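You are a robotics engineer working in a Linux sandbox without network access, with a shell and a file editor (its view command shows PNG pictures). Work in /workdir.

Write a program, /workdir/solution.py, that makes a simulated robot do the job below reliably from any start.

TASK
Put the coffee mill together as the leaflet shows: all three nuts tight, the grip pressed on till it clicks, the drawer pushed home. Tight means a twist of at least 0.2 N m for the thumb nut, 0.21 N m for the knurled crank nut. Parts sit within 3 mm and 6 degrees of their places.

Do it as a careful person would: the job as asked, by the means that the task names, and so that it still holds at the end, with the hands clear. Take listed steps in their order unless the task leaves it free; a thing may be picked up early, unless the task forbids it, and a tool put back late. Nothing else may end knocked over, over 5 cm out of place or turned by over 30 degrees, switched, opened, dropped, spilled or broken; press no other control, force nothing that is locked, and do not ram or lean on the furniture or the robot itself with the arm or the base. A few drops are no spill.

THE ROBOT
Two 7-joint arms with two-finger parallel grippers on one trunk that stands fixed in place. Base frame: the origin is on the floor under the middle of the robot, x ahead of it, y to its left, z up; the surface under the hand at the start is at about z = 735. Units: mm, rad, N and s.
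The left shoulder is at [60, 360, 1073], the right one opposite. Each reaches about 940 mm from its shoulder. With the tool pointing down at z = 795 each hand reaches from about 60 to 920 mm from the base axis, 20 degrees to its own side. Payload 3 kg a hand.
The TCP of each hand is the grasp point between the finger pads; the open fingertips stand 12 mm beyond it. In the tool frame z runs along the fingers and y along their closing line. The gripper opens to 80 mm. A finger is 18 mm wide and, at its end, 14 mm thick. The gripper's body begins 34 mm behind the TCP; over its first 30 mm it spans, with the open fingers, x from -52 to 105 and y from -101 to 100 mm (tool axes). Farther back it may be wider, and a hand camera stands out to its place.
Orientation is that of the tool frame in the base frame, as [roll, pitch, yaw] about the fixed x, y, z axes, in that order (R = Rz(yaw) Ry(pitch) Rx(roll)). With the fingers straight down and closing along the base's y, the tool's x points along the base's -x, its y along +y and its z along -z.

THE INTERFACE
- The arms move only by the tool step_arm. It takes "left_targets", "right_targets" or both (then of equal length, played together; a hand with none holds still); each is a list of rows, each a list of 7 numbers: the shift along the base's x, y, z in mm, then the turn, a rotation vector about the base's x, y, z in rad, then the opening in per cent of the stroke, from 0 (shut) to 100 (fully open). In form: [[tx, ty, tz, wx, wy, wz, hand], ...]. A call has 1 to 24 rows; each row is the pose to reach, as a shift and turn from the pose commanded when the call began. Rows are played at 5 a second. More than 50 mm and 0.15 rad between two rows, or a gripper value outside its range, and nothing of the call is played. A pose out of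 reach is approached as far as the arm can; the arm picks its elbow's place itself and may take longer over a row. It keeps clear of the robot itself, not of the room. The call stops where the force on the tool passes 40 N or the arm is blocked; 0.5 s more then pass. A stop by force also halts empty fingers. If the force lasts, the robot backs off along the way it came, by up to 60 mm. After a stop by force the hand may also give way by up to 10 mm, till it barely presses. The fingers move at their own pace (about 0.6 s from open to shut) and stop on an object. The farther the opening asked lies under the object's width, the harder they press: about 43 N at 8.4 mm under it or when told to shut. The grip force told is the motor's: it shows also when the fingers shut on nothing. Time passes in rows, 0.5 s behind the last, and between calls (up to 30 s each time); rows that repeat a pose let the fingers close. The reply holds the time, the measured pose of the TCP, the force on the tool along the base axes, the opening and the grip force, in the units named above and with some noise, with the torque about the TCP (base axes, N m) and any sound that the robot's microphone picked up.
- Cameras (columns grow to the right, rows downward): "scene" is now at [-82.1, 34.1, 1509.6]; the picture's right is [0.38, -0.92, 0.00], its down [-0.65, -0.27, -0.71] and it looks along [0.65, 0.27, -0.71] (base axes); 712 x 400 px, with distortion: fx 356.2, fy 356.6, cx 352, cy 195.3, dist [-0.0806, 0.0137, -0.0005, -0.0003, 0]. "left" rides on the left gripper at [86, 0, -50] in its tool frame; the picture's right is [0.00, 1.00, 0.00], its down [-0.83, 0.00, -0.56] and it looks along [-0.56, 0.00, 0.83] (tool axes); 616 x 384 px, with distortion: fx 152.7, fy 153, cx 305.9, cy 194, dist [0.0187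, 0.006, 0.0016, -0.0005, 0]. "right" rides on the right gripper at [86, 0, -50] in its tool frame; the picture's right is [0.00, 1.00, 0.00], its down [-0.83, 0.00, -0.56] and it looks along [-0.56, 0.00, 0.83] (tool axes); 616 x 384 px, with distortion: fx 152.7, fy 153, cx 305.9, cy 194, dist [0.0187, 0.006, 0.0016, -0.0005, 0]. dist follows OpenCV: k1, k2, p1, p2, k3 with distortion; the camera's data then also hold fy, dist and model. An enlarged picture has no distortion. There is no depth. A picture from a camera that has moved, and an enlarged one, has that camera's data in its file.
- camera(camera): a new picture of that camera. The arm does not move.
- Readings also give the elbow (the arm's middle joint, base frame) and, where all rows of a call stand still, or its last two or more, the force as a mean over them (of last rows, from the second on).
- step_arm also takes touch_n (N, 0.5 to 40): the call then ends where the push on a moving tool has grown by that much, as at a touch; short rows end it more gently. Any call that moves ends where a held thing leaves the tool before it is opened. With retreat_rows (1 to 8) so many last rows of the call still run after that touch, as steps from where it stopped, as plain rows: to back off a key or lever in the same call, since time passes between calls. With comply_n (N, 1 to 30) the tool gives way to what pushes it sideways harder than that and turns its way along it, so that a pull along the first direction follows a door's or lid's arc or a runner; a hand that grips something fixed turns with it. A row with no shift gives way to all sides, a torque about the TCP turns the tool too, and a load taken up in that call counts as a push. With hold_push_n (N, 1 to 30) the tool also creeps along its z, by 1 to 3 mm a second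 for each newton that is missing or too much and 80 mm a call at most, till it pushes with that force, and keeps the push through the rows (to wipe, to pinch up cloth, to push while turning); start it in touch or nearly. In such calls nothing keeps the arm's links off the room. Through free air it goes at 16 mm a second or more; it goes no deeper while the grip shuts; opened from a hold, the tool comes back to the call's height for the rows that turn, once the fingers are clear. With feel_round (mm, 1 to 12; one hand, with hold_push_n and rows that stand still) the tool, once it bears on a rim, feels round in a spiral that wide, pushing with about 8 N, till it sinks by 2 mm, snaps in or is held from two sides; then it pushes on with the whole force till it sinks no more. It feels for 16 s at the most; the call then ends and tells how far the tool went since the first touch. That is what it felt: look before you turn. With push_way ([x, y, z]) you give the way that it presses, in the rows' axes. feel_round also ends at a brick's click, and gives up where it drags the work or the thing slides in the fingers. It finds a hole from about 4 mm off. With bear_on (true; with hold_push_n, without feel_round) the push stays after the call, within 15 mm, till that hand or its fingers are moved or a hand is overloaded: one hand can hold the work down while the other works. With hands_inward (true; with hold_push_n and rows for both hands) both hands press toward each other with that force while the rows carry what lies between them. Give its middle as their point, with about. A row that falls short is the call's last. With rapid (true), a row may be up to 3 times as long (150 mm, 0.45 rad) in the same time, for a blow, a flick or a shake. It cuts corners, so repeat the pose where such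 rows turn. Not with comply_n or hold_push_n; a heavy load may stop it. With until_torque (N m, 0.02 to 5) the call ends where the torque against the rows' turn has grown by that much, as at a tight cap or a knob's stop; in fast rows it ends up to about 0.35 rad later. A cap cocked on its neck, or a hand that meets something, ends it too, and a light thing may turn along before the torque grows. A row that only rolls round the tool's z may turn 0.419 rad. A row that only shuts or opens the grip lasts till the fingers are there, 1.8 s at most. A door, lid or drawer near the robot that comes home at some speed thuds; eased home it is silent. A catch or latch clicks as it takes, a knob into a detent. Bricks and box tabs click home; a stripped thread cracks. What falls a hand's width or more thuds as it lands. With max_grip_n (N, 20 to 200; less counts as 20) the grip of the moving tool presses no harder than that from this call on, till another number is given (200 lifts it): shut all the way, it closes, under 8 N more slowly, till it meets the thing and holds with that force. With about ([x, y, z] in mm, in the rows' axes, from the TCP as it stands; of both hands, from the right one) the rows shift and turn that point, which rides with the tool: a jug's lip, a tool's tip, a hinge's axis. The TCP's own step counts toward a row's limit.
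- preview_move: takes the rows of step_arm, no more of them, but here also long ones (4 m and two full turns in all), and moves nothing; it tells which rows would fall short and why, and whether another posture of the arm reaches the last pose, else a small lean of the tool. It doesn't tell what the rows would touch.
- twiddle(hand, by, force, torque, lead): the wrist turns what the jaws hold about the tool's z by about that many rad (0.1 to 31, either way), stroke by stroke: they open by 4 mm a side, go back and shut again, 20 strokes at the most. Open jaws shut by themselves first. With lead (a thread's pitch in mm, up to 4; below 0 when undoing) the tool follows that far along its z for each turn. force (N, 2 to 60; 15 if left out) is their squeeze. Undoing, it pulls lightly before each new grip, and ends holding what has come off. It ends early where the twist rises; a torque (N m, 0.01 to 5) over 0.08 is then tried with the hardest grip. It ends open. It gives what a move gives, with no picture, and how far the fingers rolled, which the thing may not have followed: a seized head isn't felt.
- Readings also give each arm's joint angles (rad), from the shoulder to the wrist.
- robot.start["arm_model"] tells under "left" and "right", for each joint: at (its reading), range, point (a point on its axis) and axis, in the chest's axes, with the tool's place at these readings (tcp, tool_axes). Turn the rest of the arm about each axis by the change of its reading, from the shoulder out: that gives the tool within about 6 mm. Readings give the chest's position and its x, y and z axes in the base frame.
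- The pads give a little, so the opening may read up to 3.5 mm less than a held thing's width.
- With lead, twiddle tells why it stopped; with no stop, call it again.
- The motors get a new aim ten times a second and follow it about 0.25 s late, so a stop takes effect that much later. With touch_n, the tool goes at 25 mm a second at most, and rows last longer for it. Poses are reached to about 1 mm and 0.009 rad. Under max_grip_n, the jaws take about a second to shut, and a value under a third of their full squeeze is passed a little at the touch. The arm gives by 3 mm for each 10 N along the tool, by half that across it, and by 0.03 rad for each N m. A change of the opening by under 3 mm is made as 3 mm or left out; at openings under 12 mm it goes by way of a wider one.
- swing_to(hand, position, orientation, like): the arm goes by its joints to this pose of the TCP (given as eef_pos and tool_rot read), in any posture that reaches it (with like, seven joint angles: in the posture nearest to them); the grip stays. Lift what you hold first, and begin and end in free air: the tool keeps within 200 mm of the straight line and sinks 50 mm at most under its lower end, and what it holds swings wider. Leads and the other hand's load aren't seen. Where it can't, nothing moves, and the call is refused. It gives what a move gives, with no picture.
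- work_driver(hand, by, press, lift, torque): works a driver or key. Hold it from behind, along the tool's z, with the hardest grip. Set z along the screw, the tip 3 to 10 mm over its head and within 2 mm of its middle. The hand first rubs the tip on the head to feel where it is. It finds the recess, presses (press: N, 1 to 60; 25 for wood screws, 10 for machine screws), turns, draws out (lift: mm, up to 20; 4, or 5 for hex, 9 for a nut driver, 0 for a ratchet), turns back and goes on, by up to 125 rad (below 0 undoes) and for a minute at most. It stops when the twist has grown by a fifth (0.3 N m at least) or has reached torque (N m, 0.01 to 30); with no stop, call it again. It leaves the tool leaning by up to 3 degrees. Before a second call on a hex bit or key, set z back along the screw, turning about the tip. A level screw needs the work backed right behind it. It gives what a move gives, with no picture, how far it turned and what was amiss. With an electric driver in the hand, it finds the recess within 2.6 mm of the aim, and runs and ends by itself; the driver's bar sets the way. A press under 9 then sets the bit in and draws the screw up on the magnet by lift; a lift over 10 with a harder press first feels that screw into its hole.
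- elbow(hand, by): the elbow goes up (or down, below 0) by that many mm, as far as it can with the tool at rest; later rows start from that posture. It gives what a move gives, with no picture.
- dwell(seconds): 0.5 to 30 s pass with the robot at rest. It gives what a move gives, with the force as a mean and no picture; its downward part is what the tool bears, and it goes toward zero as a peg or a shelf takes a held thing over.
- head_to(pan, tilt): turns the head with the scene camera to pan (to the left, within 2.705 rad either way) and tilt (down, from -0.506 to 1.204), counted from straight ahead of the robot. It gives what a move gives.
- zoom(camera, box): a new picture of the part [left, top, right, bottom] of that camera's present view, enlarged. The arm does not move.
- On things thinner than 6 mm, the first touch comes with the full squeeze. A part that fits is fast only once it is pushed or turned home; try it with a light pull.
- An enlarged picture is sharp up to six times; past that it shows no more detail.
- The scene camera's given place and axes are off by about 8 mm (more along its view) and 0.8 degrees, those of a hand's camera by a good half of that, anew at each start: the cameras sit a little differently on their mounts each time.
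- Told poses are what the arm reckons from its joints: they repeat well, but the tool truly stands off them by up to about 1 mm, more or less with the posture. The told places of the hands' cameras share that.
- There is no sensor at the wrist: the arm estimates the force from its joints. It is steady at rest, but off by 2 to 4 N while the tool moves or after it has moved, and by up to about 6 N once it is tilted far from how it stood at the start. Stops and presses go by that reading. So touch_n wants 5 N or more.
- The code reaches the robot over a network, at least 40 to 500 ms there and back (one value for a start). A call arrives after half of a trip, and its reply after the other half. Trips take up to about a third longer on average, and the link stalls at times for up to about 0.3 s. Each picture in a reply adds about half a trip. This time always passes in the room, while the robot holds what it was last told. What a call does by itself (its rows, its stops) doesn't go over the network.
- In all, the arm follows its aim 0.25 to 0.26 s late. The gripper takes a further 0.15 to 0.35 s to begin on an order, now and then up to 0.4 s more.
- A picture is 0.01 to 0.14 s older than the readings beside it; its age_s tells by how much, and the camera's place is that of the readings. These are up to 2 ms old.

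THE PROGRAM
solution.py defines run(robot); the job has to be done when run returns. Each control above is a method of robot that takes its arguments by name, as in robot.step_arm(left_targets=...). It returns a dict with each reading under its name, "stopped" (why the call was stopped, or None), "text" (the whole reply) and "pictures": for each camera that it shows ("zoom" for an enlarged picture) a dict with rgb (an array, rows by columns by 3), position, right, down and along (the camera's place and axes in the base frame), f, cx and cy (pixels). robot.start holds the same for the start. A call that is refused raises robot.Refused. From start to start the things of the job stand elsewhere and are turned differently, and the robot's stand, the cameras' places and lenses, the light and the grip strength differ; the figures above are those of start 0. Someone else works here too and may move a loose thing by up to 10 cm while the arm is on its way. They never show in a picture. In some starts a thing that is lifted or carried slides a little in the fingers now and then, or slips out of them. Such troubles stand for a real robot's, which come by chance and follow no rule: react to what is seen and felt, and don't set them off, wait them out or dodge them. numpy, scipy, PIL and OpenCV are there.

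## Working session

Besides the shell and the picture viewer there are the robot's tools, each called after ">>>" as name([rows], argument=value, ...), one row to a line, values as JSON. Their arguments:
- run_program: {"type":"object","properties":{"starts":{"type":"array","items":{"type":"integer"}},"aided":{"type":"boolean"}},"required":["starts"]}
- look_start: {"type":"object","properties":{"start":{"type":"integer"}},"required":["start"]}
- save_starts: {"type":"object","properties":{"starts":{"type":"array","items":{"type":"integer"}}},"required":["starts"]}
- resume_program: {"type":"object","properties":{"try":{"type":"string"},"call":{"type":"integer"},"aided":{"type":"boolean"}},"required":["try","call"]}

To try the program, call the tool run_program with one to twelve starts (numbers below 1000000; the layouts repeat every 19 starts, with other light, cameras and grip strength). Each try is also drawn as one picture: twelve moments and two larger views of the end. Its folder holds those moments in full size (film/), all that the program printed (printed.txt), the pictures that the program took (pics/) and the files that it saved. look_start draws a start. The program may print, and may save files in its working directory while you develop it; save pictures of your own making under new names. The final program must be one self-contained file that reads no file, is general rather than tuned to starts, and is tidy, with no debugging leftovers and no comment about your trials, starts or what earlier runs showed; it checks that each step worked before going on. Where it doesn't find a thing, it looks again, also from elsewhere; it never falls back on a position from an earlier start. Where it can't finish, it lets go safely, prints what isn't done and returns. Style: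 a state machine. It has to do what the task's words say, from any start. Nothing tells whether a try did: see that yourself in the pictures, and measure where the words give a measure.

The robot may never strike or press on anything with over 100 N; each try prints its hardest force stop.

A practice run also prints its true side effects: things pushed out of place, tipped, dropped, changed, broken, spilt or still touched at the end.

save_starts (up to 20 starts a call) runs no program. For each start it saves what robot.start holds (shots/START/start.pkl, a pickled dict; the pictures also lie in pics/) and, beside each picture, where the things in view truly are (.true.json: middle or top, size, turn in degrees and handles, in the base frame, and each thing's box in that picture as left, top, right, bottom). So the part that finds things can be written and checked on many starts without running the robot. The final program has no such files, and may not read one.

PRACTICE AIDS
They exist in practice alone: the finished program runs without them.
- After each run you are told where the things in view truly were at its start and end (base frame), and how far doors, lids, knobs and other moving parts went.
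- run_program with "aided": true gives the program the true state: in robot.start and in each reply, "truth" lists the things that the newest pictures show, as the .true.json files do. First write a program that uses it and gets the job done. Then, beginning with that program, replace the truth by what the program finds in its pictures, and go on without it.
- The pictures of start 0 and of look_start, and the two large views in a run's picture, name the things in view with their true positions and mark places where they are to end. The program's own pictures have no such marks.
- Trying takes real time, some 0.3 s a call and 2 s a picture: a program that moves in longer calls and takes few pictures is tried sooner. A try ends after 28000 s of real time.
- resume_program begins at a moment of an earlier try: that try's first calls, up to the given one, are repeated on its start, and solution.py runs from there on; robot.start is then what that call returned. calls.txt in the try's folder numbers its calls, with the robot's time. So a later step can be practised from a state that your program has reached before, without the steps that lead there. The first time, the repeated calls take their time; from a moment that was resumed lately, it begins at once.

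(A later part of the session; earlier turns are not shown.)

```bash
cd /workdir && cat src/d_arm.py src/e_plan.py src/f_parts.py
```

```text
# ---------------------------------------------------------------- the arms

UPPER_ARM, FOREARM, WRIST_BACK, WRIST_ASIDE = 326.6, 392.8, 207.0, 88.0
TWIST_MIDDLE, TWIST_RANGE = -0.785, 2.86


class Trouble(Exception):
    """A step did not go as meant."""


def square_to(v, axis):
    return v - (v @ axis) * axis


class Arm:
    def __init__(self, job, side):
        self.job, self.side = job, side
        self.sign = 1 if side == "left" else -1
        start = job.robot.start
        self.lens = View(start["pictures"][side])
        self.shoulder = start["chest position"] + np.array(start["arm_model"][side]["point"][0]) @ start["chest axes"]
        self.mount = inv(self.T) @ self.lens.T
        self.rest = flat(270, self.sign * 650, 1150) @ DOWN
        self.opening = self.width
        self.load, self.calibrated = None, False

    def read(self, name):
        return self.job.reading[f"{self.side}_{name}"]

    @property
    def T(self):
        return pose(self.read("eef_pos"), Rotation.from_euler("xyz", self.read("tool_rot")).as_matrix())

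    @property
    def width(self):
        return self.read("grip_width")

    @property
    def force(self):
        return np.array(self.read("wrist_force"))

    def holds(self):
        return abs(self.width - self.load.width) < 2.5

    def posture(self, T):
        """Elbow, wrist, spare reach, forearm roll and wrist twist (from mid-range) with the elbow up."""
        z, knuckle = T[:3, 2], apply(T, (0, 0, -WRIST_BACK))
        level = unit((knuckle - self.shoulder) * (1, 1, 0))
        hinge = np.cross((0, 0, 1), level)
        out = ahead = unit(np.cross(z, hinge))
        for _ in range(5):
            wrist = knuckle - WRIST_ASIDE * out
            far = np.linalg.norm(wrist - self.shoulder)
            hinge = unit(np.cross((0, 0, 1), wrist - self.shoulder))
            rise = np.arccos(np.clip((UPPER_ARM ** 2 + far ** 2 - FOREARM ** 2) / (2 * UPPER_ARM * far), -1, 1))
            elbow = self.shoulder + rot(-rise * hinge) @ (wrist - self.shoulder) * UPPER_ARM / far
            found = unit(square_to(rot(0.212 * hinge) @ (wrist - elbow), z))
            out = unit(out + found * np.sign(found @ ahead))
        roll = np.arccos(np.clip(np.cross(out, z) @ hinge, -1, 1))
        twist = wrap(self.sign * np.arctan2(-out @ T[:3, 1], -out @ T[:3, 0]) - TWIST_MIDDLE)
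        return elbow, wrist, UPPER_ARM + FOREARM - far, roll, twist

    def bearing(self, T):
        return np.arctan2(T[1, 3] - self.shoulder[1], T[0, 3] - self.shoulder[0])

    def between(self, A, B, pace=45.0, swing=0.14):
        """Poses from A to B that turn the way the wrist can go."""
        yaws = [yaw_of(T @ DOWN) for T in (A, B)]
        leans = [rotvec((flat(yaw=-yaw) @ T @ DOWN)[:3, :3]) for yaw, T in zip(yaws, (A, B))]
        turn = wrap(yaws[1] - yaws[0])
        if abs(turn) > 0.2:
            wanted = self.sign * (self.posture(B)[4] - self.posture(A)[4]) + wrap(self.bearing(B) - self.bearing(A))
            turn += 2 * PI * round((wanted - turn) / (2 * PI))
        angle = abs(turn) + np.linalg.norm(leans[1] - leans[0])
        n = max(1, int(np.ceil(max(np.linalg.norm(B[:3, 3] - A[:3, 3]) / pace, angle / swing))))
        return [flat(*(A[:3, 3] + s * (B[:3, 3] - A[:3, 3])), yaws[0] + s * turn)
                @ pose(turn=rot(leans[0] + s * (leans[1] - leans[0]))) @ DOWN for s in np.arange(1, n + 1) / n]

    def rows(self, poses, origin):
        return [[float(v) for v in (*(T[:3, 3] - origin[:3, 3]), *rotvec(T[:3, :3] @ origin[:3, :3].T),
                                    np.clip(self.opening / 0.8, 0, 100))] for T in poses]

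    def play(self, poses, **options):
        """Runs through the poses; returns why it stopped early, or None."""
        origin = self.T
        for k in range(0, len(poses), 20):
            part = poses[k:k + 20]
            stop = self.job.call("step_arm", **{f"{self.side}_targets": self.rows(part, origin)}, **options)["stopped"]
            if stop:
                return stop
            origin = part[-1]
        return None

    def go(self, *goals, pace=45.0, swing=0.14, rest=0, **options):
        poses = [self.T]
        for goal in goals:
            poses += self.between(poses[-1], goal, pace, swing)
        return self.play(poses[1:] + poses[-1:] * rest, **options)

    def off(self, goal):
        """How far the tool is from a pose, with a degree counted as two mm."""
        error = inv(goal) @ self.T
        return max(np.linalg.norm(error[:3, 3]), 115 * np.linalg.norm(rotvec(error[:3, :3])))

    def move(self, *goals, within=3.0, **options):
        """A move through free air that has to arrive."""
        stop = self.go(*goals, **options)
        for _ in range(3):
            if stop or not within < self.off(goals[-1]) < 25:
                break
            stop = self.go(goals[-1])
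        if stop or self.off(goals[-1]) > max(within, 3):
            raise Trouble(f"the {self.side} arm did not arrive ({stop or 'it fell short'})")

    def jaws(self, opening, **options):
        self.opening = opening
        self.play([self.T], **options)

    def unwind(self):
        """Rolls the open hand about its own axis to the middle part of the wrist's range."""
        twist = self.read("joint angles")[6] - TWIST_MIDDLE
        excess = twist - np.clip(twist, -1.5, 1.5)
        self.play([flat(*self.T[:3, 3], -self.sign * excess * s) @ pose(turn=self.T[:3, :3]) for s in np.linspace(0.1, 1, 10)])

    def zoom(self, middle, size):
        """An enlarged picture round a pixel; `size` is its share of the whole view."""
        half = self.lens.size / 2 * np.clip(size, 1 / 6, 0.99)
        middle = np.clip(middle, half + 0.01, self.lens.size - half - 0.01)
        shot = self.job.call("zoom", camera=self.side, box=[float(v) for v in (*(middle - half), *(middle + half))])
        return View(shot["pictures"]["zoom"], self.T @ self.mount, [(Solid(*hand_shape(self.width).pieces[:9]), self.T)])

    def picture(self, point, radius):
        """An enlarged picture of what lies within a radius of a point."""
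        q = apply(inv(self.T @ self.mount), point)
        ray = q[:2] / q[2]
        k1, k2 = self.lens.dist[:2]
        middle = ray * (1 + k1 * (ray @ ray) + k2 * (ray @ ray) ** 2) * self.lens.f + self.lens.centre
        return self.zoom(middle, self.lens.f[1] * radius * np.hypot(1, ray[1]) / q[2] / (self.lens.size[1] / 2))

    def overlook(self):
        """Four enlarged pictures that together cover the table under the hand."""
        return [self.zoom(self.lens.centre + (right, down), 0.29) for down in (-87, 0) for right in (-82, 82)]

    def calibrate(self):
        """Finds where the camera truly sits, from the look of the open finger pads."""
        pads = pad_edges(self.width - 0.15)

        def outline(view, T):
            return pads[view.inside(view.project(apply(T, pads[:, :3])))]

        for radius, span in ((30, 18), (19, 6)):
            views = [self.picture(apply(self.T, (0, side * (self.width / 2 + 5), 0)), radius) for side in (-1, 1)]
            for view in views:
                view.T = self.mount
            steps = np.linspace(-span, span, 25)
            shifts = np.stack(np.meshgrid(steps, steps, steps), -1).reshape(-1, 3)
            scores = sum(agreement(view, outline(view, np.eye(4))[::3], shifts, 6) for view in views)
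            T, share = snap(outline, pose(shifts[scores.argmax()]), views, [3] * 3 + [0.008] * 3, (10, 7, 5, 3, 2.5, 2.5))
            if share > 0.6:
                self.mount = inv(T) @ self.mount
        return share > 0.6


# ---------------------------------------------------------------- room for the hand

def to_segment(P, a, b):
    along = np.clip((P - a) @ (b - a) / ((b - a) @ (b - a)), 0, 1)
    return np.linalg.norm(P - a - along[:, None] * (b - a), axis=1)


def gaps(arm, T, opening, cloud, load=None):
    """The least distance from each piece of the hand, the arm and its load to the points and the table."""
    elbow, wrist = arm.posture(T)[:2]
    pieces = hand_shape(opening).pieces
    local = apply(inv(T), cloud)
    near = local[(abs(local - (25, 0, -75)) < (115, 135, 120)).all(1)]
    found = [piece.distance(near).min(initial=50) for piece in pieces]
    found += [T[2, 3] - TABLE + min((piece.ends * T[2, :3]).min(0).sum() for piece in pieces)]
    high = cloud[cloud[:, 2] > min(wrist[2], T[2, 3] + 100) - 90]
    for a, b in ((apply(T, (0, 0, -170)), apply(T, (0, 0, -230))), (apply(T, (0, 0, -WRIST_BACK)), wrist), (wrist, elbow)):
        found.append(to_segment(high, a, b).min(initial=200) - 62)
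    if load is not None:
        found.append(Box(*SHAPES[load.kind].ends.T).distance(apply(inv(load.held), local)).min(initial=50))
    return np.array(found)


def strain(arm, T):
    """How awkward a pose is for the arm; infinite when it is out of reach."""
    _, _, spare, roll, twist = arm.posture(T)
    if spare < 6 or abs(twist) > TWIST_RANGE - 0.15 - 0.25 * roll or roll > 1.25 or spare > 490:
        return np.inf
    return (max(0, 50 - spare) / 22) ** 2 + (twist / 2.6) ** 4 + (roll / 0.9) ** 2


def trouble_at(arm, T, opening, cloud, least, rises=(0, 45, 100)):
    """The cost of coming down to a pose: strain and tight places."""
    cost = max(strain(arm, raised(T, rise)) for rise in (0, rises[-1]))
    if np.isfinite(cost):
        room = np.min([gaps(arm, raised(T, rise), opening, cloud) for rise in rises], 0)
        if np.delete(room, -4).min() < least or room[-4] < 0.5:
            return np.inf
        cost += (np.maximum(0, 1 - room / 14) ** 2).sum() * 3
    return cost


def route(arm, goal, cloud):
    """The ends of a level way from over the tool to over a pose, at the lowest height that is clear."""
    start = arm.T
    lowest = TABLE + 175 * (np.linalg.norm((goal - start)[:2, 3]) > 100)
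    for height in np.arange(max(start[2, 3], goal[2, 3], lowest), TABLE + 440, 20):
        A, B = raised(start, height - start[2, 3]), raised(goal, height - goal[2, 3])
        room = [gaps(arm, T, max(arm.opening, arm.width), cloud, arm.load).min()
                for T in [A] + arm.between(A, B, 20, 0.15)]
        if min(room) >= min(22, max(6, min(room[0], room[-1]) - 1)):
            return A, B
    raise Trouble("no clear way for the arm")


# ---------------------------------------------------------------- how each part is handled

def hold(x=0.0, y=0.0, z=0.0, yaw=0.0, pitch=0.0, roll=0.0):
    """A pose of the hand in a part's frame; the camera looks along `yaw`, and `pitch` lifts it."""
    return flat(x, y, z, yaw) @ pose(turn=rot((roll, 0, 0)) @ rot((0, pitch, 0))) @ DOWN


class Grasp(NamedTuple):
    T: np.ndarray
    width: float


class Handling(NamedTuple):
    grasps: list    # those with which the part can be fitted
    carries: list   # further ones, only to move it on the table
    turns: tuple    # the yaws at which it fits its seat
    rise: float     # this far over its seat it is clear of the mill
    drop: float     # this far over its seat it is guided, and may be let go
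    deep: float     # the hand takes it down to this far over its seat


ROUND = np.arange(24) * PI / 12
ALONG, ACROSS = (0, PI), (-PI / 2, PI / 2)
PITCHES = (0, -0.45, 0.45, 0.8)


def grasps(width, places, yaws, pitches=(0,)):
    return [Grasp(hold(*place, yaw, pitch), width) for place, yaw, pitch in product(places, yaws, pitches)]


HANDLING = dict(
    ring=Handling(grasps(42, [(0, 0, 21)], ROUND[abs(np.cos(ROUND)) > 0.7]),
                  grasps(42, [(0, 0, 27)], ROUND, PITCHES), ALONG, 19, 8, 5),
    spindle=Handling(grasps(11.5, [(0, 0, 90)], ROUND), [], ROUND[::6], 44, 3.5, -1),
    hopper=Handling([Grasp(flat(yaw=yaw) @ hold(0, side * 42.6, 44.5, 0, 0.5, -side * 0.35), 4.5)
                     for yaw in ROUND for side in (-1, 1)], [], ROUND, 105, 4, 1),
    bridge=Handling(grasps(21.4, [(0, 0, 15)], ALONG),
                    grasps(21.4, [(x, 0, 15) for x in (-37, 0, 37)], ALONG, PITCHES), ALONG, 60, 14, 7.5),
    thumb=Handling(grasps(26.3, [(0, 0, 16)], ROUND), grasps(26.3, [(0, 0, 16)], ROUND, PITCHES[1:]), ROUND, 15, 7.5, 4.5),
    crank=Handling(grasps(22, [(0, 0, 14.5)], [0]),
                   grasps(22, [(0, 0, 15)], ALONG, PITCHES) + grasps(13, [(x, 0, 15) for x in (30, 60)], ALONG, PITCHES)
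                   + grasps(7, [(CRANK_ARM, 0, 26)], ROUND[::2], PITCHES), (0,), 29, 4.5, 0.5),
    knurled=Handling(grasps(29.2, [(0, 0, 16)], ROUND), grasps(29.2, [(0, 0, 16)], ROUND, PITCHES[1:]), ROUND, 18, 10.5, 7),
    grip=Handling(grasps(31.4, [(0, 0, 26)], ROUND, PITCHES[:3]), grasps(31.4, [(0, 0, 24)], ROUND, PITCHES[3:]), ROUND, 23, 14, 10),
    drawer=Handling(grasps(56.6, [(0, 12, 30)], [PI / 2], (-0.2, -0.35)) + grasps(56.6, [(0, 12, 30)], [-PI / 2], (0.55, 0.65, 0.8)),
                    grasps(56.6, [(0, 12, 30), (0, 35, 30)], ACROSS, PITCHES)
                    + grasps(3, [(-26.8, 30, 33), (26.8, 30, 33)], ACROSS, PITCHES[:3])
                    + grasps(3.4, [(0, 89.7, 33)], ALONG, PITCHES[:3]), (0,), 0, 0, 0))

# Where along its axis a round part that has tipped over is gripped, and its width there.
WAISTS = dict(ring=(29, 42), spindle=(68, 11.5), hopper=(4, 58), thumb=(16, 26.3), knurled=(16, 29.2), grip=(24, 31))

# The leaflet's steps in their order: each part's name, what it sits on, and where.
STEPS = dict(ring=("case", flat(z=66.5)),
             spindle=("case", flat(z=62)),
             hopper=("case", flat(z=DECK)),
             bridge=("case", flat(z=SHOULDER)),
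             thumb1=("case", flat(-POST_X, 0, SHOULDER + 10)),
             thumb2=("case", flat(POST_X, 0, SHOULDER + 10)),
             crank=("spindle", flat(z=94.5)),
             knurled=("spindle", flat(z=106.4)),
             grip=("crank", flat(CRANK_ARM, 0, 9)),
             drawer=("case", flat(0, -WALL, FLOOR)))
DRAWER_CLEAR, DRAWER_HELD = 108.0, 58.0
KNOB = (0, -28.6, 20.6)


class Thing:
    def __init__(self, name, T):
        self.name, self.kind, self.T = name, kind_of(name), T
        self.shape, self.handling = SHAPES[self.kind], HANDLING.get(self.kind)
        self.held = self.width = self.share = None
        self.on_mill = self.done = name == "case"
        self.sighted = False

    @property
    def middle(self):
        return middle_of(self.shape, self.T)

    @property
    def cloud(self):
        return apply(self.T, self.shape.skin)

    def set_on_table(self, tilted):
        """The thing's pose with its middle over the origin, at the table's height."""
        turn = pose(turn=self.T[:3, :3] if tilted else None)
        return grounded(self.shape, turn @ pose(-self.shape.ends.mean(0)), TABLE)

    def turning_grasps(self):
        """Grasps of a tipped part about whose level closing line the hand can turn it up."""
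        height, width = WAISTS[self.kind]
        point, axis = np.maximum(apply(self.T, (0, 0, height)), (-np.inf, -np.inf, TABLE + 17)), self.T[:3, 2]
        yaws = ROUND[::2] if axis[2] < -0.7 else np.arctan2(axis[1], axis[0]) + np.array(ALONG)
        return [Grasp(inv(self.T) @ hold(*point, yaw, pitch), width) for yaw, pitch in product(yaws, PITCHES)]
```

```bash
cd /workdir && sed -n 1,345p src/g_job.py
```

```text
# ---------------------------------------------------------------- planning, looking and handling

IN_HAND = np.array([3, 0.3, 3, 0.02, 0.1, 0.02])
FIXED = (0.15, 0.15, 0.15, 0.002, 0.002, 0.002)
ON_SEAT = (0.7, 0.7, 3, 0.03, 0.03, 0.05)
THREAD_PITCH, STROKE = 1.0, 0.6
THUMB_TWIST, SNUG_TWIST, CRANK_TWIST = 0.32, 0.25, 0.5


class Lost(Trouble):
    """A thing is not where it was thought to be."""

    def __init__(self, thing, how="is not where it was"):
        super().__init__(f"the {thing.kind} {how}")
        self.thing = thing


class Awry(Trouble):
    """A held part has shifted so far that its pose is not known."""


class Plan(NamedTuple):
    cost: float
    arm: Arm = None
    grasp: Grasp = None
    goal: np.ndarray = None     # the seat, in the frame of what the part sits on, or a place on the table
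    direct: bool = True


def best_of(plans):
    return min([Plan(np.inf), *plans], key=lambda plan: plan.cost)


class Skills:
    def __init__(self, robot):
        self.robot, self.reading = robot, robot.start
        self.arms = [Arm(self, "left"), Arm(self, "right")]
        self.things = {}
        self.top, self.missing, self.snapped = None, [], False

    def call(self, name, **arguments):
        try:
            reply = getattr(self.robot, name)(**arguments)
        except self.robot.Refused as refusal:
            raise Trouble(f"the robot refused: {refusal}")
        if "left_eef_pos" in reply:
            self.reading = reply
            self.snapped |= "snap" in reply["text"] or "click" in reply["text"]
        return reply

    def standing(self, *without):
        """The things whose places are known."""
        return [thing for thing in self.things.values()
                if thing not in without and (thing.on_mill or thing not in self.missing)]

    def cloud(self, *without):
        return np.vstack([thing.cloud for thing in self.standing(*without) if thing.held is None])

    def other(self, arm):
        return self.arms[arm is self.arms[0]]

    def base(self, part):
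        return self.things[STEPS[part.name][0]]

    def park(self, arm):
        if arm.off(arm.rest) > 30:
            arm.move(*route(arm, arm.rest, self.cloud()), arm.rest)

    def travel(self, arm, goal):
        """Takes a hand to a pose, coming down slowly; the other arm gets out of the way first."""
        if "helper" not in self.things:
            self.park(self.other(arm))
        arm.move(*route(arm, goal, self.cloud()))
        if arm.T[2, 3] > goal[2, 3] + 1:
            arm.move(goal, pace=12, touch_n=15)

    # ------------------------------------------------------------ planning

    def make_plan(self, part):
        """The best way to fit a part, or else to set it down so that it can be taken up better."""
        cloud, how, known = self.cloud(part), part.handling, {}

        def cost(arm, T, grasp, wider=15, least=3.0, rises=(0, 45, 100)):
            T, opening = T @ grasp.T, grasp.width + wider
            key = (arm.side, opening, (np.round(T, 2) + 0.0).tobytes())
            if key not in known:
                known[key] = trouble_at(arm, T, opening, cloud, least, rises) + tilt_of(T @ DOWN)
            return known[key]

        def seatings(arm, grasp):
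            for turn in ROUND if tipped(part.T) else how.turns:
                seat = STEPS[part.name][1] @ flat(yaw=turn)
                T = self.base(part).T @ seat
                if part.kind == "drawer":
                    yield Plan(cost(arm, T @ flat(y=-DRAWER_CLEAR), grasp)
                               + cost(arm, T @ flat(y=-DRAWER_HELD), grasp, rises=(0, 45)), arm, grasp, seat)
                else:
                    yield Plan(cost(arm, raised(T, max(how.deep, 0) + 3), grasp, 8, 0.2), arm, grasp, seat)

        def rightings(arm, grasp):
            """Ways to set a tipped part down so that it falls upright, or from its head onto its side."""
            for pitch in PITCHES:
                T = grounded(part.shape, hold(pitch=pitch) @ inv(grasp.T), TABLE)
                T = raised(T, max(0, TABLE + 17 - (T @ grasp.T)[2, 3]))
                miss = abs(tilt_of(T) - LYING[part.kind] * (part.T[2, 2] < -0.7))
                for spot, yaw in product(spots[:3], ROUND[::2]) if miss < 0.4 else ():
                    goal = flat(*spot, 0, yaw) @ T
                    yield Plan(cost(arm, goal, grasp) + 5 * miss, arm, grasp, goal, False)

        def finish(T):
            return best_of(plan._replace(cost=plan.cost + cost(plan.arm, T, plan.grasp)) for plan in endings)

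        spots = list(self.free_spots(part, cloud))
        grasps, carries, ways = how.grasps, how.carries, seatings
        if tipped(part.T):
            carries = []
            if part.kind != "hopper" or part.T[2, 2] < -0.7:
                grasps, ways = part.turning_grasps(), seatings if part.kind == "spindle" else rightings
        endings = [plan for plan in (best_of(ways(arm, grasp)) for arm in self.arms for grasp in grasps) if plan.arm]
        best = finish(part.T)
        if best.cost < 9 or not endings or part.kind == "spindle" and not tipped(part.T):
            return best
        takes = [Plan(cost(arm, part.T, grasp) + 3 * (grasp.width < 10), arm, grasp) for arm in self.arms for grasp in grasps + carries]
        takes = sorted((plan for plan in takes if np.isfinite(plan.cost)), key=lambda plan: plan.cost)[:6]
        relay = Plan(np.inf)
        for spot, yaw in product(spots, ROUND[::2]):
            T = flat(*spot, 0, yaw) @ part.set_on_table(tipped(part.T))
            then = finish(T).cost
            if then < min(relay.cost, best.cost - 3):
                relay = best_of([relay] + [Plan(take.cost + cost(take.arm, T, take.grasp) + then, take.arm, take.grasp, T, False)
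                                           for take in takes])
        return relay if relay.arm else best

    def free_spots(self, part, cloud, count=5):
        """Roomy places on the table that lie handy for both arms."""
        (x0, y0), (x1, y1) = self.top.min(0), self.top.max(0)
        spots = np.stack(np.meshgrid(np.arange(x0, x1, 15), np.arange(y0, y1, 15)), -1).reshape(-1, 2)
        radius = np.linalg.norm((part.cloud - part.middle)[:, :2], axis=1).max()
        room = cKDTree(cloud[:, :2]).query(spots)[0] - radius
        tall = cKDTree(cloud[cloud[:, 2] > TABLE + 40, :2]).query(spots)[0]
        edge = inside_by(self.top, spots) - radius
        far = np.max([np.linalg.norm(spots - arm.shoulder[:2], axis=1) for arm in self.arms], 0)
        score = np.minimum(room, 50) + np.minimum(tall, 130) / 2 + np.minimum(edge, 70) - np.maximum(far, 690) / 3
        score[(room < 15) | (edge < 15)] = -np.inf
        while count and np.isfinite(score.max()):
            spot, count = spots[score.argmax()], count - 1
            score[np.linalg.norm(spots - spot, axis=1) < 80] = -np.inf
            yield spot

    def way_down(self, arm):
        """A plan to put the load out of the hand: the spindle into its block, any other part onto the table."""
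        part, cloud = arm.load, self.cloud()
        if part.kind == "spindle":
            places = [raised(self.things["block"].T, BLOCK)]
        else:
            places = [flat(*spot) @ part.set_on_table(tipped(part.T)) for spot in self.free_spots(part, cloud)]
        goals = [about(flat(*middle_of(part.shape, T)), (0, 0, yaw)) @ T for T in places for yaw in ROUND[::2]]
        return best_of(Plan(trouble_at(arm, raised(T, 3) @ inv(part.held), arm.width + 14, cloud, 3), arm, goal=T, direct=False)
                       for T in goals)

    def vantage(self, arms, point, far, earlier=()):
        """Brings a hand's camera to look at a point from that far, by choice not from where it looked earlier."""
        cloud, plans = self.cloud(), []
        for arm, yaw, pitch in product(arms, ROUND[::2], (0, 0.35)):
            T = hold(*point, yaw, pitch) @ flat(-far / 7, 0, -far)
            eye = (T @ arm.mount)[:3, 3]
            hidden = to_segment(cloud, eye, point + 30 * unit(eye - point)).min() < 15
            stale = sum(max(0, 1 - np.linalg.norm(eye - view.T[:3, 3]) / 250) for view in earlier)
            way = np.linalg.norm((T - arm.T)[:3, 3]) / 400
            plans.append(Plan(trouble_at(arm, T, 80, cloud, 10, (0, 30)) + 4 * hidden + 6 * stale + pitch + way, arm, goal=T))
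        _, arm, _, T, _ = best_of(plans)
        if arm:
            arm.opening = arm.opening if arm.load else 80
            self.travel(arm, T)
        return arm

    def mill_shift(self, helper):
        """The shortest free slide over the table that brings the crank's end within the helping hand's reach."""
        case, mounted = self.things["case"], [thing for thing in self.things.values() if thing.on_mill]
        loose, foot = self.cloud(*mounted), Box(*case.shape.ends.T)
        for far, aside in product(range(0, 160, 10), (0, -0.3, 0.3, -0.6, 0.6, -0.9, 0.9)):
            way = -rot((0, 0, helper.bearing(case.T) + aside))[:2, 0]
            T = flat(*far * way) @ case.T
            if self.crank_stop(helper, T @ STEPS["spindle"][1] @ STEPS["crank"][1]).cost < 3 and (far == 0 or (
                    inside_by(self.top, apply(T, corners_of(foot))).min() > 10
                    and min(foot.distance(apply(inv(flat(*s * way) @ case.T), loose)).min() for s in range(10, far + 1, 10)) > 12)):
                return far * way
        return np.zeros(2)

    def pushing_pose(self, arm, home):
        """The pose, in the drawer's frame, in which the shut fingertips best push on its knob."""
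        cloud, found = self.cloud(self.things["drawer"]), []
        for yaw, lean in product(ROUND[abs(np.sin(ROUND)) > 0.6], (0.3, 0.45, 0.6, 0.75, 0.9)):
            T = pose(turn=rot((lean, 0, 0))) @ hold(yaw=yaw)
            tips = apply(T, corners_of(Box(8.5, 12, (0, 11.5))))
            T = pose(KNOB - tips[tips[:, 1] > tips[:, 1].max() - 1].mean(0)) @ T
            found.append(Plan(2 * abs(np.cos(yaw)) + trouble_at(arm, home @ T, 0, cloud, 3, (0,))
                              + trouble_at(arm, home @ flat(y=-DRAWER_HELD - 20) @ T, 0, cloud, 3), arm, goal=T))
        if best_of(found).arm is None:
            raise Trouble("the hand has no room in front of the drawer")
        return best_of(found).goal

    # ------------------------------------------------------------ looking over the table

    def survey(self, ahead, aside):
        """Finds the table's top and what stands on it, from three stations high over it."""
        camera = camera_pose(self.robot.start["pictures"]["scene"])
        middle = camera[1, 3] + camera[1, 2] * (TABLE - camera[2, 3]) / camera[2, 2]
        main, other = self.arms if middle > 0 else self.arms[::-1]
        stations, wides = [], []
        for arm, offset in ((other, -310), (main, 390), (main, 40)):
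            arm.move(raised(arm.T, max(0, TABLE + 350 - arm.T[2, 3])),
                     flat(ahead, middle + main.sign * (offset + aside), TABLE + 350) @ DOWN, rest=1)
            arm.calibrated = arm.calibrated or arm.calibrate()
            stations.append(arm.overlook())
            wides.append([arm.zoom(arm.lens.centre + (0, 50), 0.55)])
            if arm is other:
                arm.move(raised(arm.T, arm.rest[2, 3] - arm.T[2, 3]), arm.rest)
        chart = Chart(stations, (330, middle - 700), (960, middle + 700))
        wide = Chart(wides, (500, middle - 700), (1010, middle + 800))
        self.top = chart.table_top()
        chart.allowed = inside_by(self.top, chart.cells) > 8
        found = {kind: facing(T, chart.views) for kind, T in chart.find(["case"], 2)}
        if not found:
            raise Trouble("the case is not to be seen")
        wide.explain(SHAPES["case"], found["case"])
        found.update(wide.find(["leaflet"], 5))
        if "leaflet" not in found:
            raise Trouble("the leaflet is not to be seen")
        chart.explain(SHAPES["leaflet"], found["leaflet"])
        found.update(chart.find(["drawer", "hopper", "bridge", "stand", "crank", "ring"], 3))
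        found.update(chart.find(["thumb1", "thumb2", "grip", "knurled"], 5))
        if "stand" in found:
            found.update(block=found["stand"], spindle=raised(found["stand"], BLOCK))
        self.things = {name: Thing(name, found.get(name, found["case"])) for name in ("case", "leaflet", "block", *STEPS)}
        self.missing = [self.things[name] for name in STEPS if name not in found]

    def seek(self, thing):
        """Looks for a thing, first round its last place and then all over the table; tells whether it was found."""
        arms, earlier = [arm for arm in self.arms if arm.load] or self.arms, []
        (x0, y0), (x1, y1) = self.top.min(0), self.top.max(0)
        spots = [thing.middle[:2]] * 3 + [self.things["case"].T[:2, 3]] * 2
        for spot in spots + [(0.6 * x0 + 0.4 * x1, y) for y in np.linspace(y0 + 120, y1 - 120, 5)]:
            arm = self.vantage(arms, np.r_[spot, TABLE], 320, earlier)
            if arm:
                views = arm.overlook()
                earlier.append(views[0])
                if self.spot_mill(views) if thing.kind == "case" else self.spot_part(arms, thing, views, np.array(spot)):
                    return True
        return False

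    def spot_mill(self, views):
        case, shape = self.things["case"], self.mill()[0]
        starts = search(shape, case.T, views, XY, 120, 3, [about(case.T, (0, 0, a * 0.05)) for a in range(-6, 7)])
        T, share = best_fit(shape, starts[:2], views, ON_TABLE)
        if share > 0.55:
            self.shift_mill(T)
        return share > 0.55

    def spot_part(self, arms, part, views, around):
        """Tries what no known thing explains in these views as the part, and takes a close look at the best fits."""
        chart = Chart([views], around - 260, around + 260)
        chart.allowed = inside_by(self.top, chart.cells) > 12
        for thing in self.standing(*[self.things["block"]] * (part.kind == "spindle")):
            chart.explain(thing.shape, thing.T)
        reach = np.linalg.norm(np.ptp(part.shape.ends, axis=0)) / 2
        fits = [recognise(part.kind, spot, views, 12 + reach / 3, 2.5) for spot in chart.clutter(6)]
        for score, T in sorted(fits, key=lambda fit: -fit[0])[:2]:
            point = T is not None and middle_of(part.shape, T)
            arm = score > 0.35 and self.vantage(arms, point, 70 + reach)
            if arm:
                score, T = recognise(part.kind, np.r_[point[:2], TABLE], [self.view(arm, point, reach + 22, part)], 14, 1)
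                if score > 0.45:
                    part.T, part.sighted = T, True
                    if part.kind == "spindle" and not tipped(T):
                        self.things["block"].T = raised(T, -BLOCK)
                    return True
        return False

    # ------------------------------------------------------------ close looks

    def view(self, arm, point, radius, *subjects):
        """A close picture round a point, with all that may hide the subjects."""
        view = arm.picture(point, radius)
        if arm.load:
            arm.load.T = arm.T @ arm.load.held
        view.blinds += [(thing.shape, thing.T) for thing in self.standing(*subjects) if np.linalg.norm(thing.T[:2, 3] - point[:2]) < 220]
        return view

    def portrait(self, arm, thing, T):
        ends = thing.shape.ends
        radius = np.linalg.norm(ends[1] - ends[0]) * 0.36 + (32 if thing.kind == "knurled" else 8)
        return self.view(arm, apply(T, ends.mean(0)), radius, thing)

    def locate(self, arm, thing, earlier=()):
        """Measures where a loose thing stands; earlier views of it make that finer."""
        view, shape = self.portrait(arm, thing, thing.T), thing.shape
        turns = spins(thing.kind, thing.T)[:1 if thing.sighted else None]
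        T, share = settle(shape, search(shape, thing.T, [view], XY, 4 if earlier else 14, 1, turns)[0], [view])
        if share < 0.45 or not thing.sighted and not tinted(thing.kind, T, [view]):
            raise Lost(thing)
        if earlier and np.linalg.norm((T - thing.T)[:3, 3]) < 1.5:
            T, share = settle(shape, T, [*earlier, view], (4, 3, 2.5))
        thing.T, thing.sighted = T, True
        return view

    def check_load(self, arm):
        """Measures how the load now lies in the fingers."""
        part = arm.load
        if not arm.holds():
            raise Lost(part, "has left the fingers")
        T = arm.T @ part.held
        view = self.portrait(arm, part, T)
        pivot = arm.T @ pose((0, 0, 5))
        pinched = part.kind == "hopper"
        spread = (3, 0.6, 3, 0.1, 0.1, 0.1) if pinched else IN_HAND
        _, unmoved = refine(part.shape, T, [view], FIXED, pivot, reaches=(2.5, 2.5))
        found, share = refine(part.shape, T, [view], spread, pivot)
        if max(share, unmoved) < 0.85 * part.share:
            others = (-0.1, 0, 0.1) if pinched else (0,)
            turns = [about(pivot, (a, b, c)) for a in others for b in np.arange(-6, 7) * 0.06 for c in others]
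            starts = search(part.shape, T, [view], arm.T[:3, [0, 2]].T, 8, 1, turns)[:3]
            found, share = best_fit(part.shape, [found] + starts, [view], spread, pivot)
        if max(share, unmoved) < 0.5 * part.share:
            raise Awry(f"the {part.kind} lies awry in the fingers")
        if share > unmoved + 0.06:
            part.held = inv(arm.T) @ found
        part.T = arm.T @ part.held

    def mill(self):
        """The shape of the case with the parts that stand still on it, and these things."""
        mounted = [thing for thing in self.things.values() if thing.on_mill and thing.kind not in ("crank", "grip")]
        return Solid(*[Placed(thing.shape, inv(self.things["case"].T) @ thing.T) for thing in mounted]), mounted

    def sight_mill(self, arm, point):
        """Measures where the mill now stands, from a picture that holds its middle and a point."""
        case, (shape, mounted) = self.things["case"], self.mill()
        middle = apply(case.T, (0, 0, DECK))
        view = self.view(arm, (point + middle) / 2, 55 + np.linalg.norm(point - middle) / 3, *mounted)
        spread = (2, 2, 0.25, 0.001, 0.001, 0.03)
        T, share = refine(shape, case.T, [view], spread)
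        if share < 0.68:
            starts = search(shape, case.T, [view], XY, 15, 1.5, [about(case.T, (0, 0, a * 0.04)) for a in range(-4, 5)])
```

```bash
cd /workdir && sed -n 345,675p src/g_job.py
```

```text
            starts = search(shape, case.T, [view], XY, 15, 1.5, [about(case.T, (0, 0, a * 0.04)) for a in range(-4, 5)])
            T, share = best_fit(shape, [T] + starts[:2], [view], spread)
        if share < 0.5:
            raise Lost(case)
        self.shift_mill(T)
        case.sighted = True

    def shift_mill(self, T):
        change = T @ inv(self.things["case"].T)
        for thing in self.things.values():
            if thing.on_mill:
                thing.T = change @ thing.T

    def sight_seat(self, arm, part):
        """Measures where a part's seat now is."""
        base = self.base(part)
        point = (base.T @ STEPS[part.name][1])[:3, 3] + (0, 0, 12)
        self.sight_mill(arm, point)
        if base.kind == "crank":
            view = self.view(arm, point, 45, base)
            starts = search(base.shape, base.T, [view], XY, 0.5, 1, [about(base.T, (0, 0, a * 0.02)) for a in range(-15, 16)])
            T, share = best_fit(base.shape, starts[:2], [view], (0.3, 0.3, 0.3, 0.005, 0.005, 0.03))
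            if share < 0.4:
                raise Trouble("the crank is not to be seen")
            base.T = T

    def inspect(self, arm, part, seat):
        """Measures how far out of its seat a part that was let go stands."""
        self.sight_seat(arm, part)
        seat = self.base(part).T @ seat
        way = -seat[:3, 1] if part.kind == "drawer" else seat[:3, 2]
        out = max((part.T - seat)[:3, 3] @ way, 0)
        start = pose(way * out / 2) @ seat @ flat(yaw=yaw_of(inv(seat) @ part.T))
        view = self.portrait(arm, part, start)
        spread = (0.7, 3, 0.7, 0.01, 0.01, 0.02) if part.kind == "drawer" else ON_SEAT
        droops = [about(start, (0, a, 0)) for a in np.arange(0, 0.19 if part.kind == "crank" else 0.01, 0.02)]
        turns = spins(part.kind, start) if part.kind == "spindle" else droops
        starts = search(part.shape, start, [view], (way, 0 * way), out / 2 + 4, 1, turns)
        T, share = best_fit(part.shape, starts[:2], [view], spread)
        note(f"inspect {part.name} {share:.2f}", inv(seat) @ T)
        if share < 0.42:
            raise Lost(part, "is not in its seat")
        part.T = T
        return (T - seat)[:3, 3] @ way

    def look_again(self, arm, part, seat):
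        """Looks from other sides for a part that was not seen in its seat; tells whether it is there."""
        earlier = [arm.picture(part.middle, 50)]
        for _ in range(2):
            with suppress(Lost):
                if self.vantage([arm], part.middle, 110, earlier):
                    earlier.append(arm.picture(part.middle, 50))
                    self.inspect(arm, part, seat)
                    return True
        return False

    # ------------------------------------------------------------ handling

    def get_clear(self, arm):
        """Lifts a hand from whatever it was doing; a drawer is first drawn out of the case."""
        part, case = arm.load, self.things["case"]
        if arm.off(arm.rest) > 30:
            if not part:
                arm.jaws(min(max(arm.opening, arm.width + 10), 80))
            elif part.kind == "drawer":
                x, y, z = (inv(case.T @ STEPS["drawer"][1]) @ arm.T @ part.held)[:3, 3]
                if abs(x) < 15 and z < 15 and -100 < y < 0:
                    arm.go(flat(*(-100 - y) * case.T[:2, 1]) @ arm.T, pace=5)
            arm.go(raised(arm.T, max(0, TABLE + 230 - arm.T[2, 3])), pace=12)
        self.free_crank(self.other(arm))

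    def hover(self, part, grasp, extra=0):
        """The hand's pose over a grasp, with the fingertips just clear of the part."""
        T = part.T @ grasp.T
        return raised(T, part.cloud[:, 2].max() + 18 - T[2, 3] + extra)

    def approach(self, arm, part, grasp):
        """Looks closely at a part and what the hand will pass; returns the view and how far any of them was off."""
        arm.opening = grasp.width + 15
        self.travel(arm, self.hover(part, grasp, 60))
        near = [thing for thing in self.standing(part, self.things["leaflet"]) if not thing.sighted
                and np.delete(gaps(arm, part.T @ grasp.T, arm.opening, thing.cloud), -4).min() < 14]
        before = [thing.cloud for thing in (part, *near)]
        view = self.locate(arm, part)
        for thing in near:
            with suppress(Lost):
                self.locate(arm, thing)
        return view, max(abs(thing.cloud - cloud).max() for thing, cloud in zip((part, *near), before))

    def pick(self, arm, part, grasp, earlier):
        arm.move(self.hover(part, grasp), pace=15)
        self.locate(arm, part, [earlier])
        if arm.go(part.T @ grasp.T, pace=5, touch_n=9):
            raise Lost(part, "is not free to be taken")
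        arm.jaws(0)
        if abs(arm.width - grasp.width) > 2.5:
            raise Lost(part, "is not between the fingers")
        part.held, part.width, part.share, arm.load = inv(arm.T) @ part.T, arm.width, 0.85, part
        if part.kind != "hopper":
            view = self.portrait(arm, part, part.T)
            T, share = refine(part.shape, part.T, [view], (1, 1, 0.15, 0.01, 0.01, 0.05), pose(part.T[:3, 3]))
            part.held, part.share = inv(arm.T) @ T, max(share, 0.6)
        arm.move(raised(arm.T, 30), pace=10)
        self.check_load(arm)

    def release(self, arm, wider=9):
        part = arm.load
        part.T = arm.T @ part.held
        part.held = arm.load = None
        arm.jaws(arm.width + wider)

    def set_down(self, arm, T):
        part = arm.load
        self.travel(arm, raised(T @ inv(part.held), 25))
        with suppress(Awry):
            self.check_load(arm)
        arm.move(raised(T @ inv(part.held), 10), pace=8)
        arm.go(raised(T @ inv(part.held), -1.5), pace=2, touch_n=6)
        self.release(arm, 14)
        part.T = T
        arm.move(raised(arm.T, 60), pace=15)

    def lower(self, arm, seat):
        """Lowers the load onto its seat; where it catches, it is lifted and tried again along a fine spiral."""
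        part = arm.load
        base, how, rise = self.base(part), part.handling, part.handling.rise

        def left():
            return (inv(base.T @ seat) @ arm.T @ part.held)[2, 3]

        self.travel(arm, raised(base.T @ seat @ inv(part.held), rise + 1))
        for pecks in (12, 25, 45):
            self.check_load(arm)
            self.sight_seat(arm, part)
            aim = centre = base.T @ seat @ inv(part.held)
            arm.move(raised(aim, rise), pace=8)
            peck, caught = 0, np.inf
            while peck < pecks:
                arm.go(raised(aim, how.deep), pace=1.6, touch_n=9 if peck % 2 else 6)
                note(f"down {peck}", inv(base.T @ seat) @ arm.T @ part.held)
                if left() < how.drop:
                    break
                if left() < caught - 0.8:
                    peck, caught, centre = 0, left(), aim
                peck += 1
                aim = flat(*0.32 * peck ** 0.5 * rot((0, 0, 2.4 * peck))[0, :2]) @ centre
                arm.go(raised(aim, left() + 2.5))
            self.check_load(arm)
            note("seen", inv(base.T @ seat) @ arm.T @ part.held)
            if left() < how.drop and tilt_of(part.T) < 0.08:
                return
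            rise = min(how.rise, left() + 8)
            arm.move(raised(arm.T, rise - left()), pace=5)
        raise Trouble(f"the {part.kind} does not go onto its seat")

    def slide_in(self, arm, seat):
        """Sets the drawer's back end into the case's opening and slides it part of the way in."""
        part, case = arm.load, self.things["case"]

        def out(far, high=1.0):
            return case.T @ seat @ flat(0, -far, high) @ inv(part.held)

        self.travel(arm, out(DRAWER_CLEAR, 4))
        for _ in range(4):
            self.check_load(arm)
            self.sight_seat(arm, part)
            arm.move(out(97, 2.5), out(95), pace=8)
            arm.go(out(DRAWER_HELD), pace=3, touch_n=6)
            note("slid", inv(case.T @ seat) @ arm.T @ part.held)
            self.check_load(arm)
            self.sight_seat(arm, part)
            note("seen", inv(case.T @ seat) @ arm.T @ part.held)
            if (inv(case.T @ seat) @ part.T)[1, 3] > -DRAWER_HELD - 10:
                return
            arm.move(out(100), pace=5)
        raise Trouble("the drawer does not go into the case")

    def tighten(self, arm, nut, seat, turn):
        """Runs a nut down its thread by calls of `turn`, till it sits and the twist has risen."""
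        (grasp, width), tight = nut.handling.grasps[0], False
        for _ in range(7):
            self.travel(arm, raised(self.base(nut).T @ seat @ grasp, 32))
            left = self.inspect(arm, nut, seat)
            if tight and left < 2.5:
                return
            arm.opening, goal = width + 12, self.base(nut).T @ seat
            if arm.go(flat(*nut.T[:2, 3] - goal[:2, 3], max(left - 2, 0)) @ goal @ grasp, pace=5, touch_n=9):
                raise Trouble("the hand does not get round the nut")
            tight = turn(arm)
            arm.go(raised(arm.T, 25), pace=12)
        raise Trouble(f"the {nut.kind} nut does not come tight")

    def twiddle(self, arm):
        """Turns a thumb nut by up to three turns; tells whether it came tight."""
        stop = self.call("twiddle", hand=arm.side, by=19.0, force=35, torque=THUMB_TWIST, lead=THREAD_PITCH)["stopped"]
        arm.opening = arm.width
        arm.unwind()
        return "twist" in (stop or "") or "too hard" in (stop or "")

    def ratchet(self, arm):
        """Turns the crank nut in strokes so short that the hand stays clear of the helping one."""
        middle, wide = arm.T, arm.opening

        def stroke(twist, swing):
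            arm.go(middle @ flat(yaw=-STROKE), swing=0.4)
            arm.jaws(0)
            stop = arm.go(middle @ flat(z=0.4, yaw=STROKE), swing=swing, until_torque=twist)
            note(f"stroke {twist} {stop and stop[:60]} {arm.read('wrist_torque')} {arm.force} {arm.width}", inv(middle) @ arm.T)
            arm.jaws(wide)
            return "torque" in (stop or "")

        strokes = stops = 0
        while stops < 3 and (stops or strokes < 16):
            if stops:
                stroke(CRANK_TWIST, 0.12)
            stops = stops + 1 if stroke(SNUG_TWIST, 0.12 if stops else 0.25) else 0
            strokes += 1
        arm.go(middle, swing=0.4)
        return stops == 3

    def crank_stop(self, arm, crank):
        """Where a hand's shut fingertips best stand in the way of the crank's end."""
        yaw, plans = arm.bearing(crank), []
        for aside in (0, -0.35, 0.35):
            if abs(wrap(yaw + aside + PI - yaw_of(crank))) > 0.33:
                goal = flat(*crank[:3, 3], yaw + aside) @ hold(-91, 0, 12, -aside, -0.9)
                plans.append(Plan(strain(arm, goal) + abs(aside), arm, goal=goal))
        return best_of(plans)

    def block_crank(self, arm):
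        """Sets a hand as a stop for the crank, so that the spindle cannot turn along with its nut."""
        goal = self.crank_stop(arm, self.things["crank"].T).goal
        if goal is None:
            raise Trouble("the free hand does not reach the crank")
        arm.opening = 0
        self.travel(arm, goal @ flat(z=-80))
        self.things["helper"] = Thing("helper", goal)
        arm.move(goal @ flat(z=-25), pace=12)
        arm.move(goal, pace=5, touch_n=12)

    def free_crank(self, arm):
        if "helper" in self.things:
            self.park(self.other(arm))
            arm.move(arm.T @ flat(z=-100), pace=12)
            del self.things["helper"]

    def sight_crank(self, arm):
        """Measures which way the crank points, from over its nut; returns the hand's pose round that nut."""
        crank, nut = self.things["crank"], self.things["knurled"]
        grasp = flat(yaw=arm.bearing(nut.T) + arm.sign * TWIST_MIDDLE) @ nut.handling.grasps[0].T
        self.travel(arm, raised(pose(nut.T[:3, 3]) @ grasp, 70))
        self.sight_mill(arm, nut.T[:3, 3])
        hub = flat(*(self.base(crank).T @ STEPS["crank"][1])[:3, 3])
        view = self.view(arm, hub[:3, 3], 95, crank)
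        turns = [about(hub, (0, 0, yaw)) @ about(hub, (0, droop, 0)) for yaw in np.arange(0, 2 * PI, 0.03) for droop in (0, 0.1)]
        T, share = best_fit(crank.shape, search(crank.shape, hub, [view], XY, 1, 1, turns)[:3], [view], (1, 1, 0.5, 0.01, 0.05, 0.03))
        if share < 0.45:
            raise Trouble("the crank is not to be seen")
        crank.T = T
        return pose(nut.T[:3, 3]) @ grasp

    def align_crank(self, arm):
        """Turns the crank by its tight nut till it lies along the bridge."""
        case, crank, wide = self.things["case"], self.things["crank"], HANDLING["knurled"].grasps[0].width + 12
        for _ in range(5):
            arm.opening = wide
            middle = self.sight_crank(arm)
            turn = wrap(yaw_of(case.T) - yaw_of(crank.T))
            note(f"crank off {np.degrees(turn):.1f}", crank.T)
            if abs(turn) < 0.04:
                crank.T = flat(*crank.T[:3, 3], yaw_of(crank.T))
                return
            arm.move(raised(middle, 30) @ flat(yaw=turn / 2), pace=12)
            if arm.go(middle @ flat(yaw=turn / 2), pace=5, touch_n=9):
                raise Trouble("the hand does not get round the nut")
            arm.jaws(0)
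            arm.go(middle @ flat(yaw=-turn / 2), swing=0.08, until_torque=SNUG_TWIST)
            arm.jaws(wide)
            arm.go(raised(arm.T, 30), pace=12)
        raise Trouble("the crank does not come to lie along the bridge")

    def drag_mill(self, arm, shift):
        """Slides the mill over the table by its bridge."""
        case, cloud = self.things["case"], self.cloud()
        grasp = min((hold(side * 31, 0, SHOULDER + 14.5, (side < 0) * PI) for side in (-1, 1)), key=lambda T: strain(arm, case.T @ T))
        arm.opening = 34
        self.travel(arm, raised(case.T @ grasp, 45))
        self.sight_mill(arm, (case.T @ grasp)[:3, 3])
        if arm.go(case.T @ grasp, pace=5, touch_n=9):
            raise Trouble("the hand does not get round the bridge")
        arm.jaws(0)
        start = arm.T
        arm.go(raised(start, 3), flat(*shift, 3) @ start, flat(*shift) @ start, pace=4)
        note(f"dragged {arm.force}", inv(start) @ arm.T)
        arm.jaws(34)
        self.shift_mill(flat(*(arm.T - start)[:2, 3]) @ case.T)
        arm.move(raised(arm.T, 45), pace=12)
        self.sight_mill(arm, (case.T @ grasp)[:3, 3])

    def press_on(self, arm, grip, seat, grasp):
        """Takes hold of the grip on its pin and presses it down, harder each time, till it clicks."""
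        arm.opening = grasp.width + 12
        self.travel(arm, raised(self.base(grip).T @ seat @ grasp.T, 40))
        left = self.inspect(arm, grip, seat)
        goal = self.base(grip).T @ seat @ grasp.T
        if arm.go(raised(goal, max(left, 0)), pace=5, touch_n=9):
            raise Trouble("the hand does not get round the grip")
        arm.jaws(0)
        for push in (13, 20, 27):
            arm.go(raised(goal, -16), pace=1.2, touch_n=push)
            note(f"pressed {push} {arm.force} {self.snapped}", inv(goal) @ arm.T)
            if self.snapped:
                break
        arm.jaws(grasp.width + 12)
        arm.move(raised(arm.T, 40), pace=12)
        if not self.snapped:
            raise Trouble("the grip does not click")

    def push_home(self, arm, drawer, seat):
        """Pushes on the drawer's knob with the shut fingers till the drawer is in."""
        case = self.things["case"]
        push = self.pushing_pose(arm, case.T @ seat)
        arm.opening, out = 0, np.linalg.norm((drawer.T - case.T @ seat)[:2, 3])
        self.travel(arm, case.T @ seat @ flat(y=-out - 14) @ push)
        for force in (8, 14, 22, 30):
            arm.go(case.T @ seat @ flat(y=1.5) @ push, pace=4, touch_n=force)
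            note(f"pushed {force}", inv(case.T @ seat) @ arm.T @ inv(push))
            arm.move(flat(*-14 * case.T[:2, 1]) @ arm.T, pace=8)
            if self.inspect(arm, drawer, seat) < 1.2:
                return
        raise Trouble("the drawer does not go home")
```

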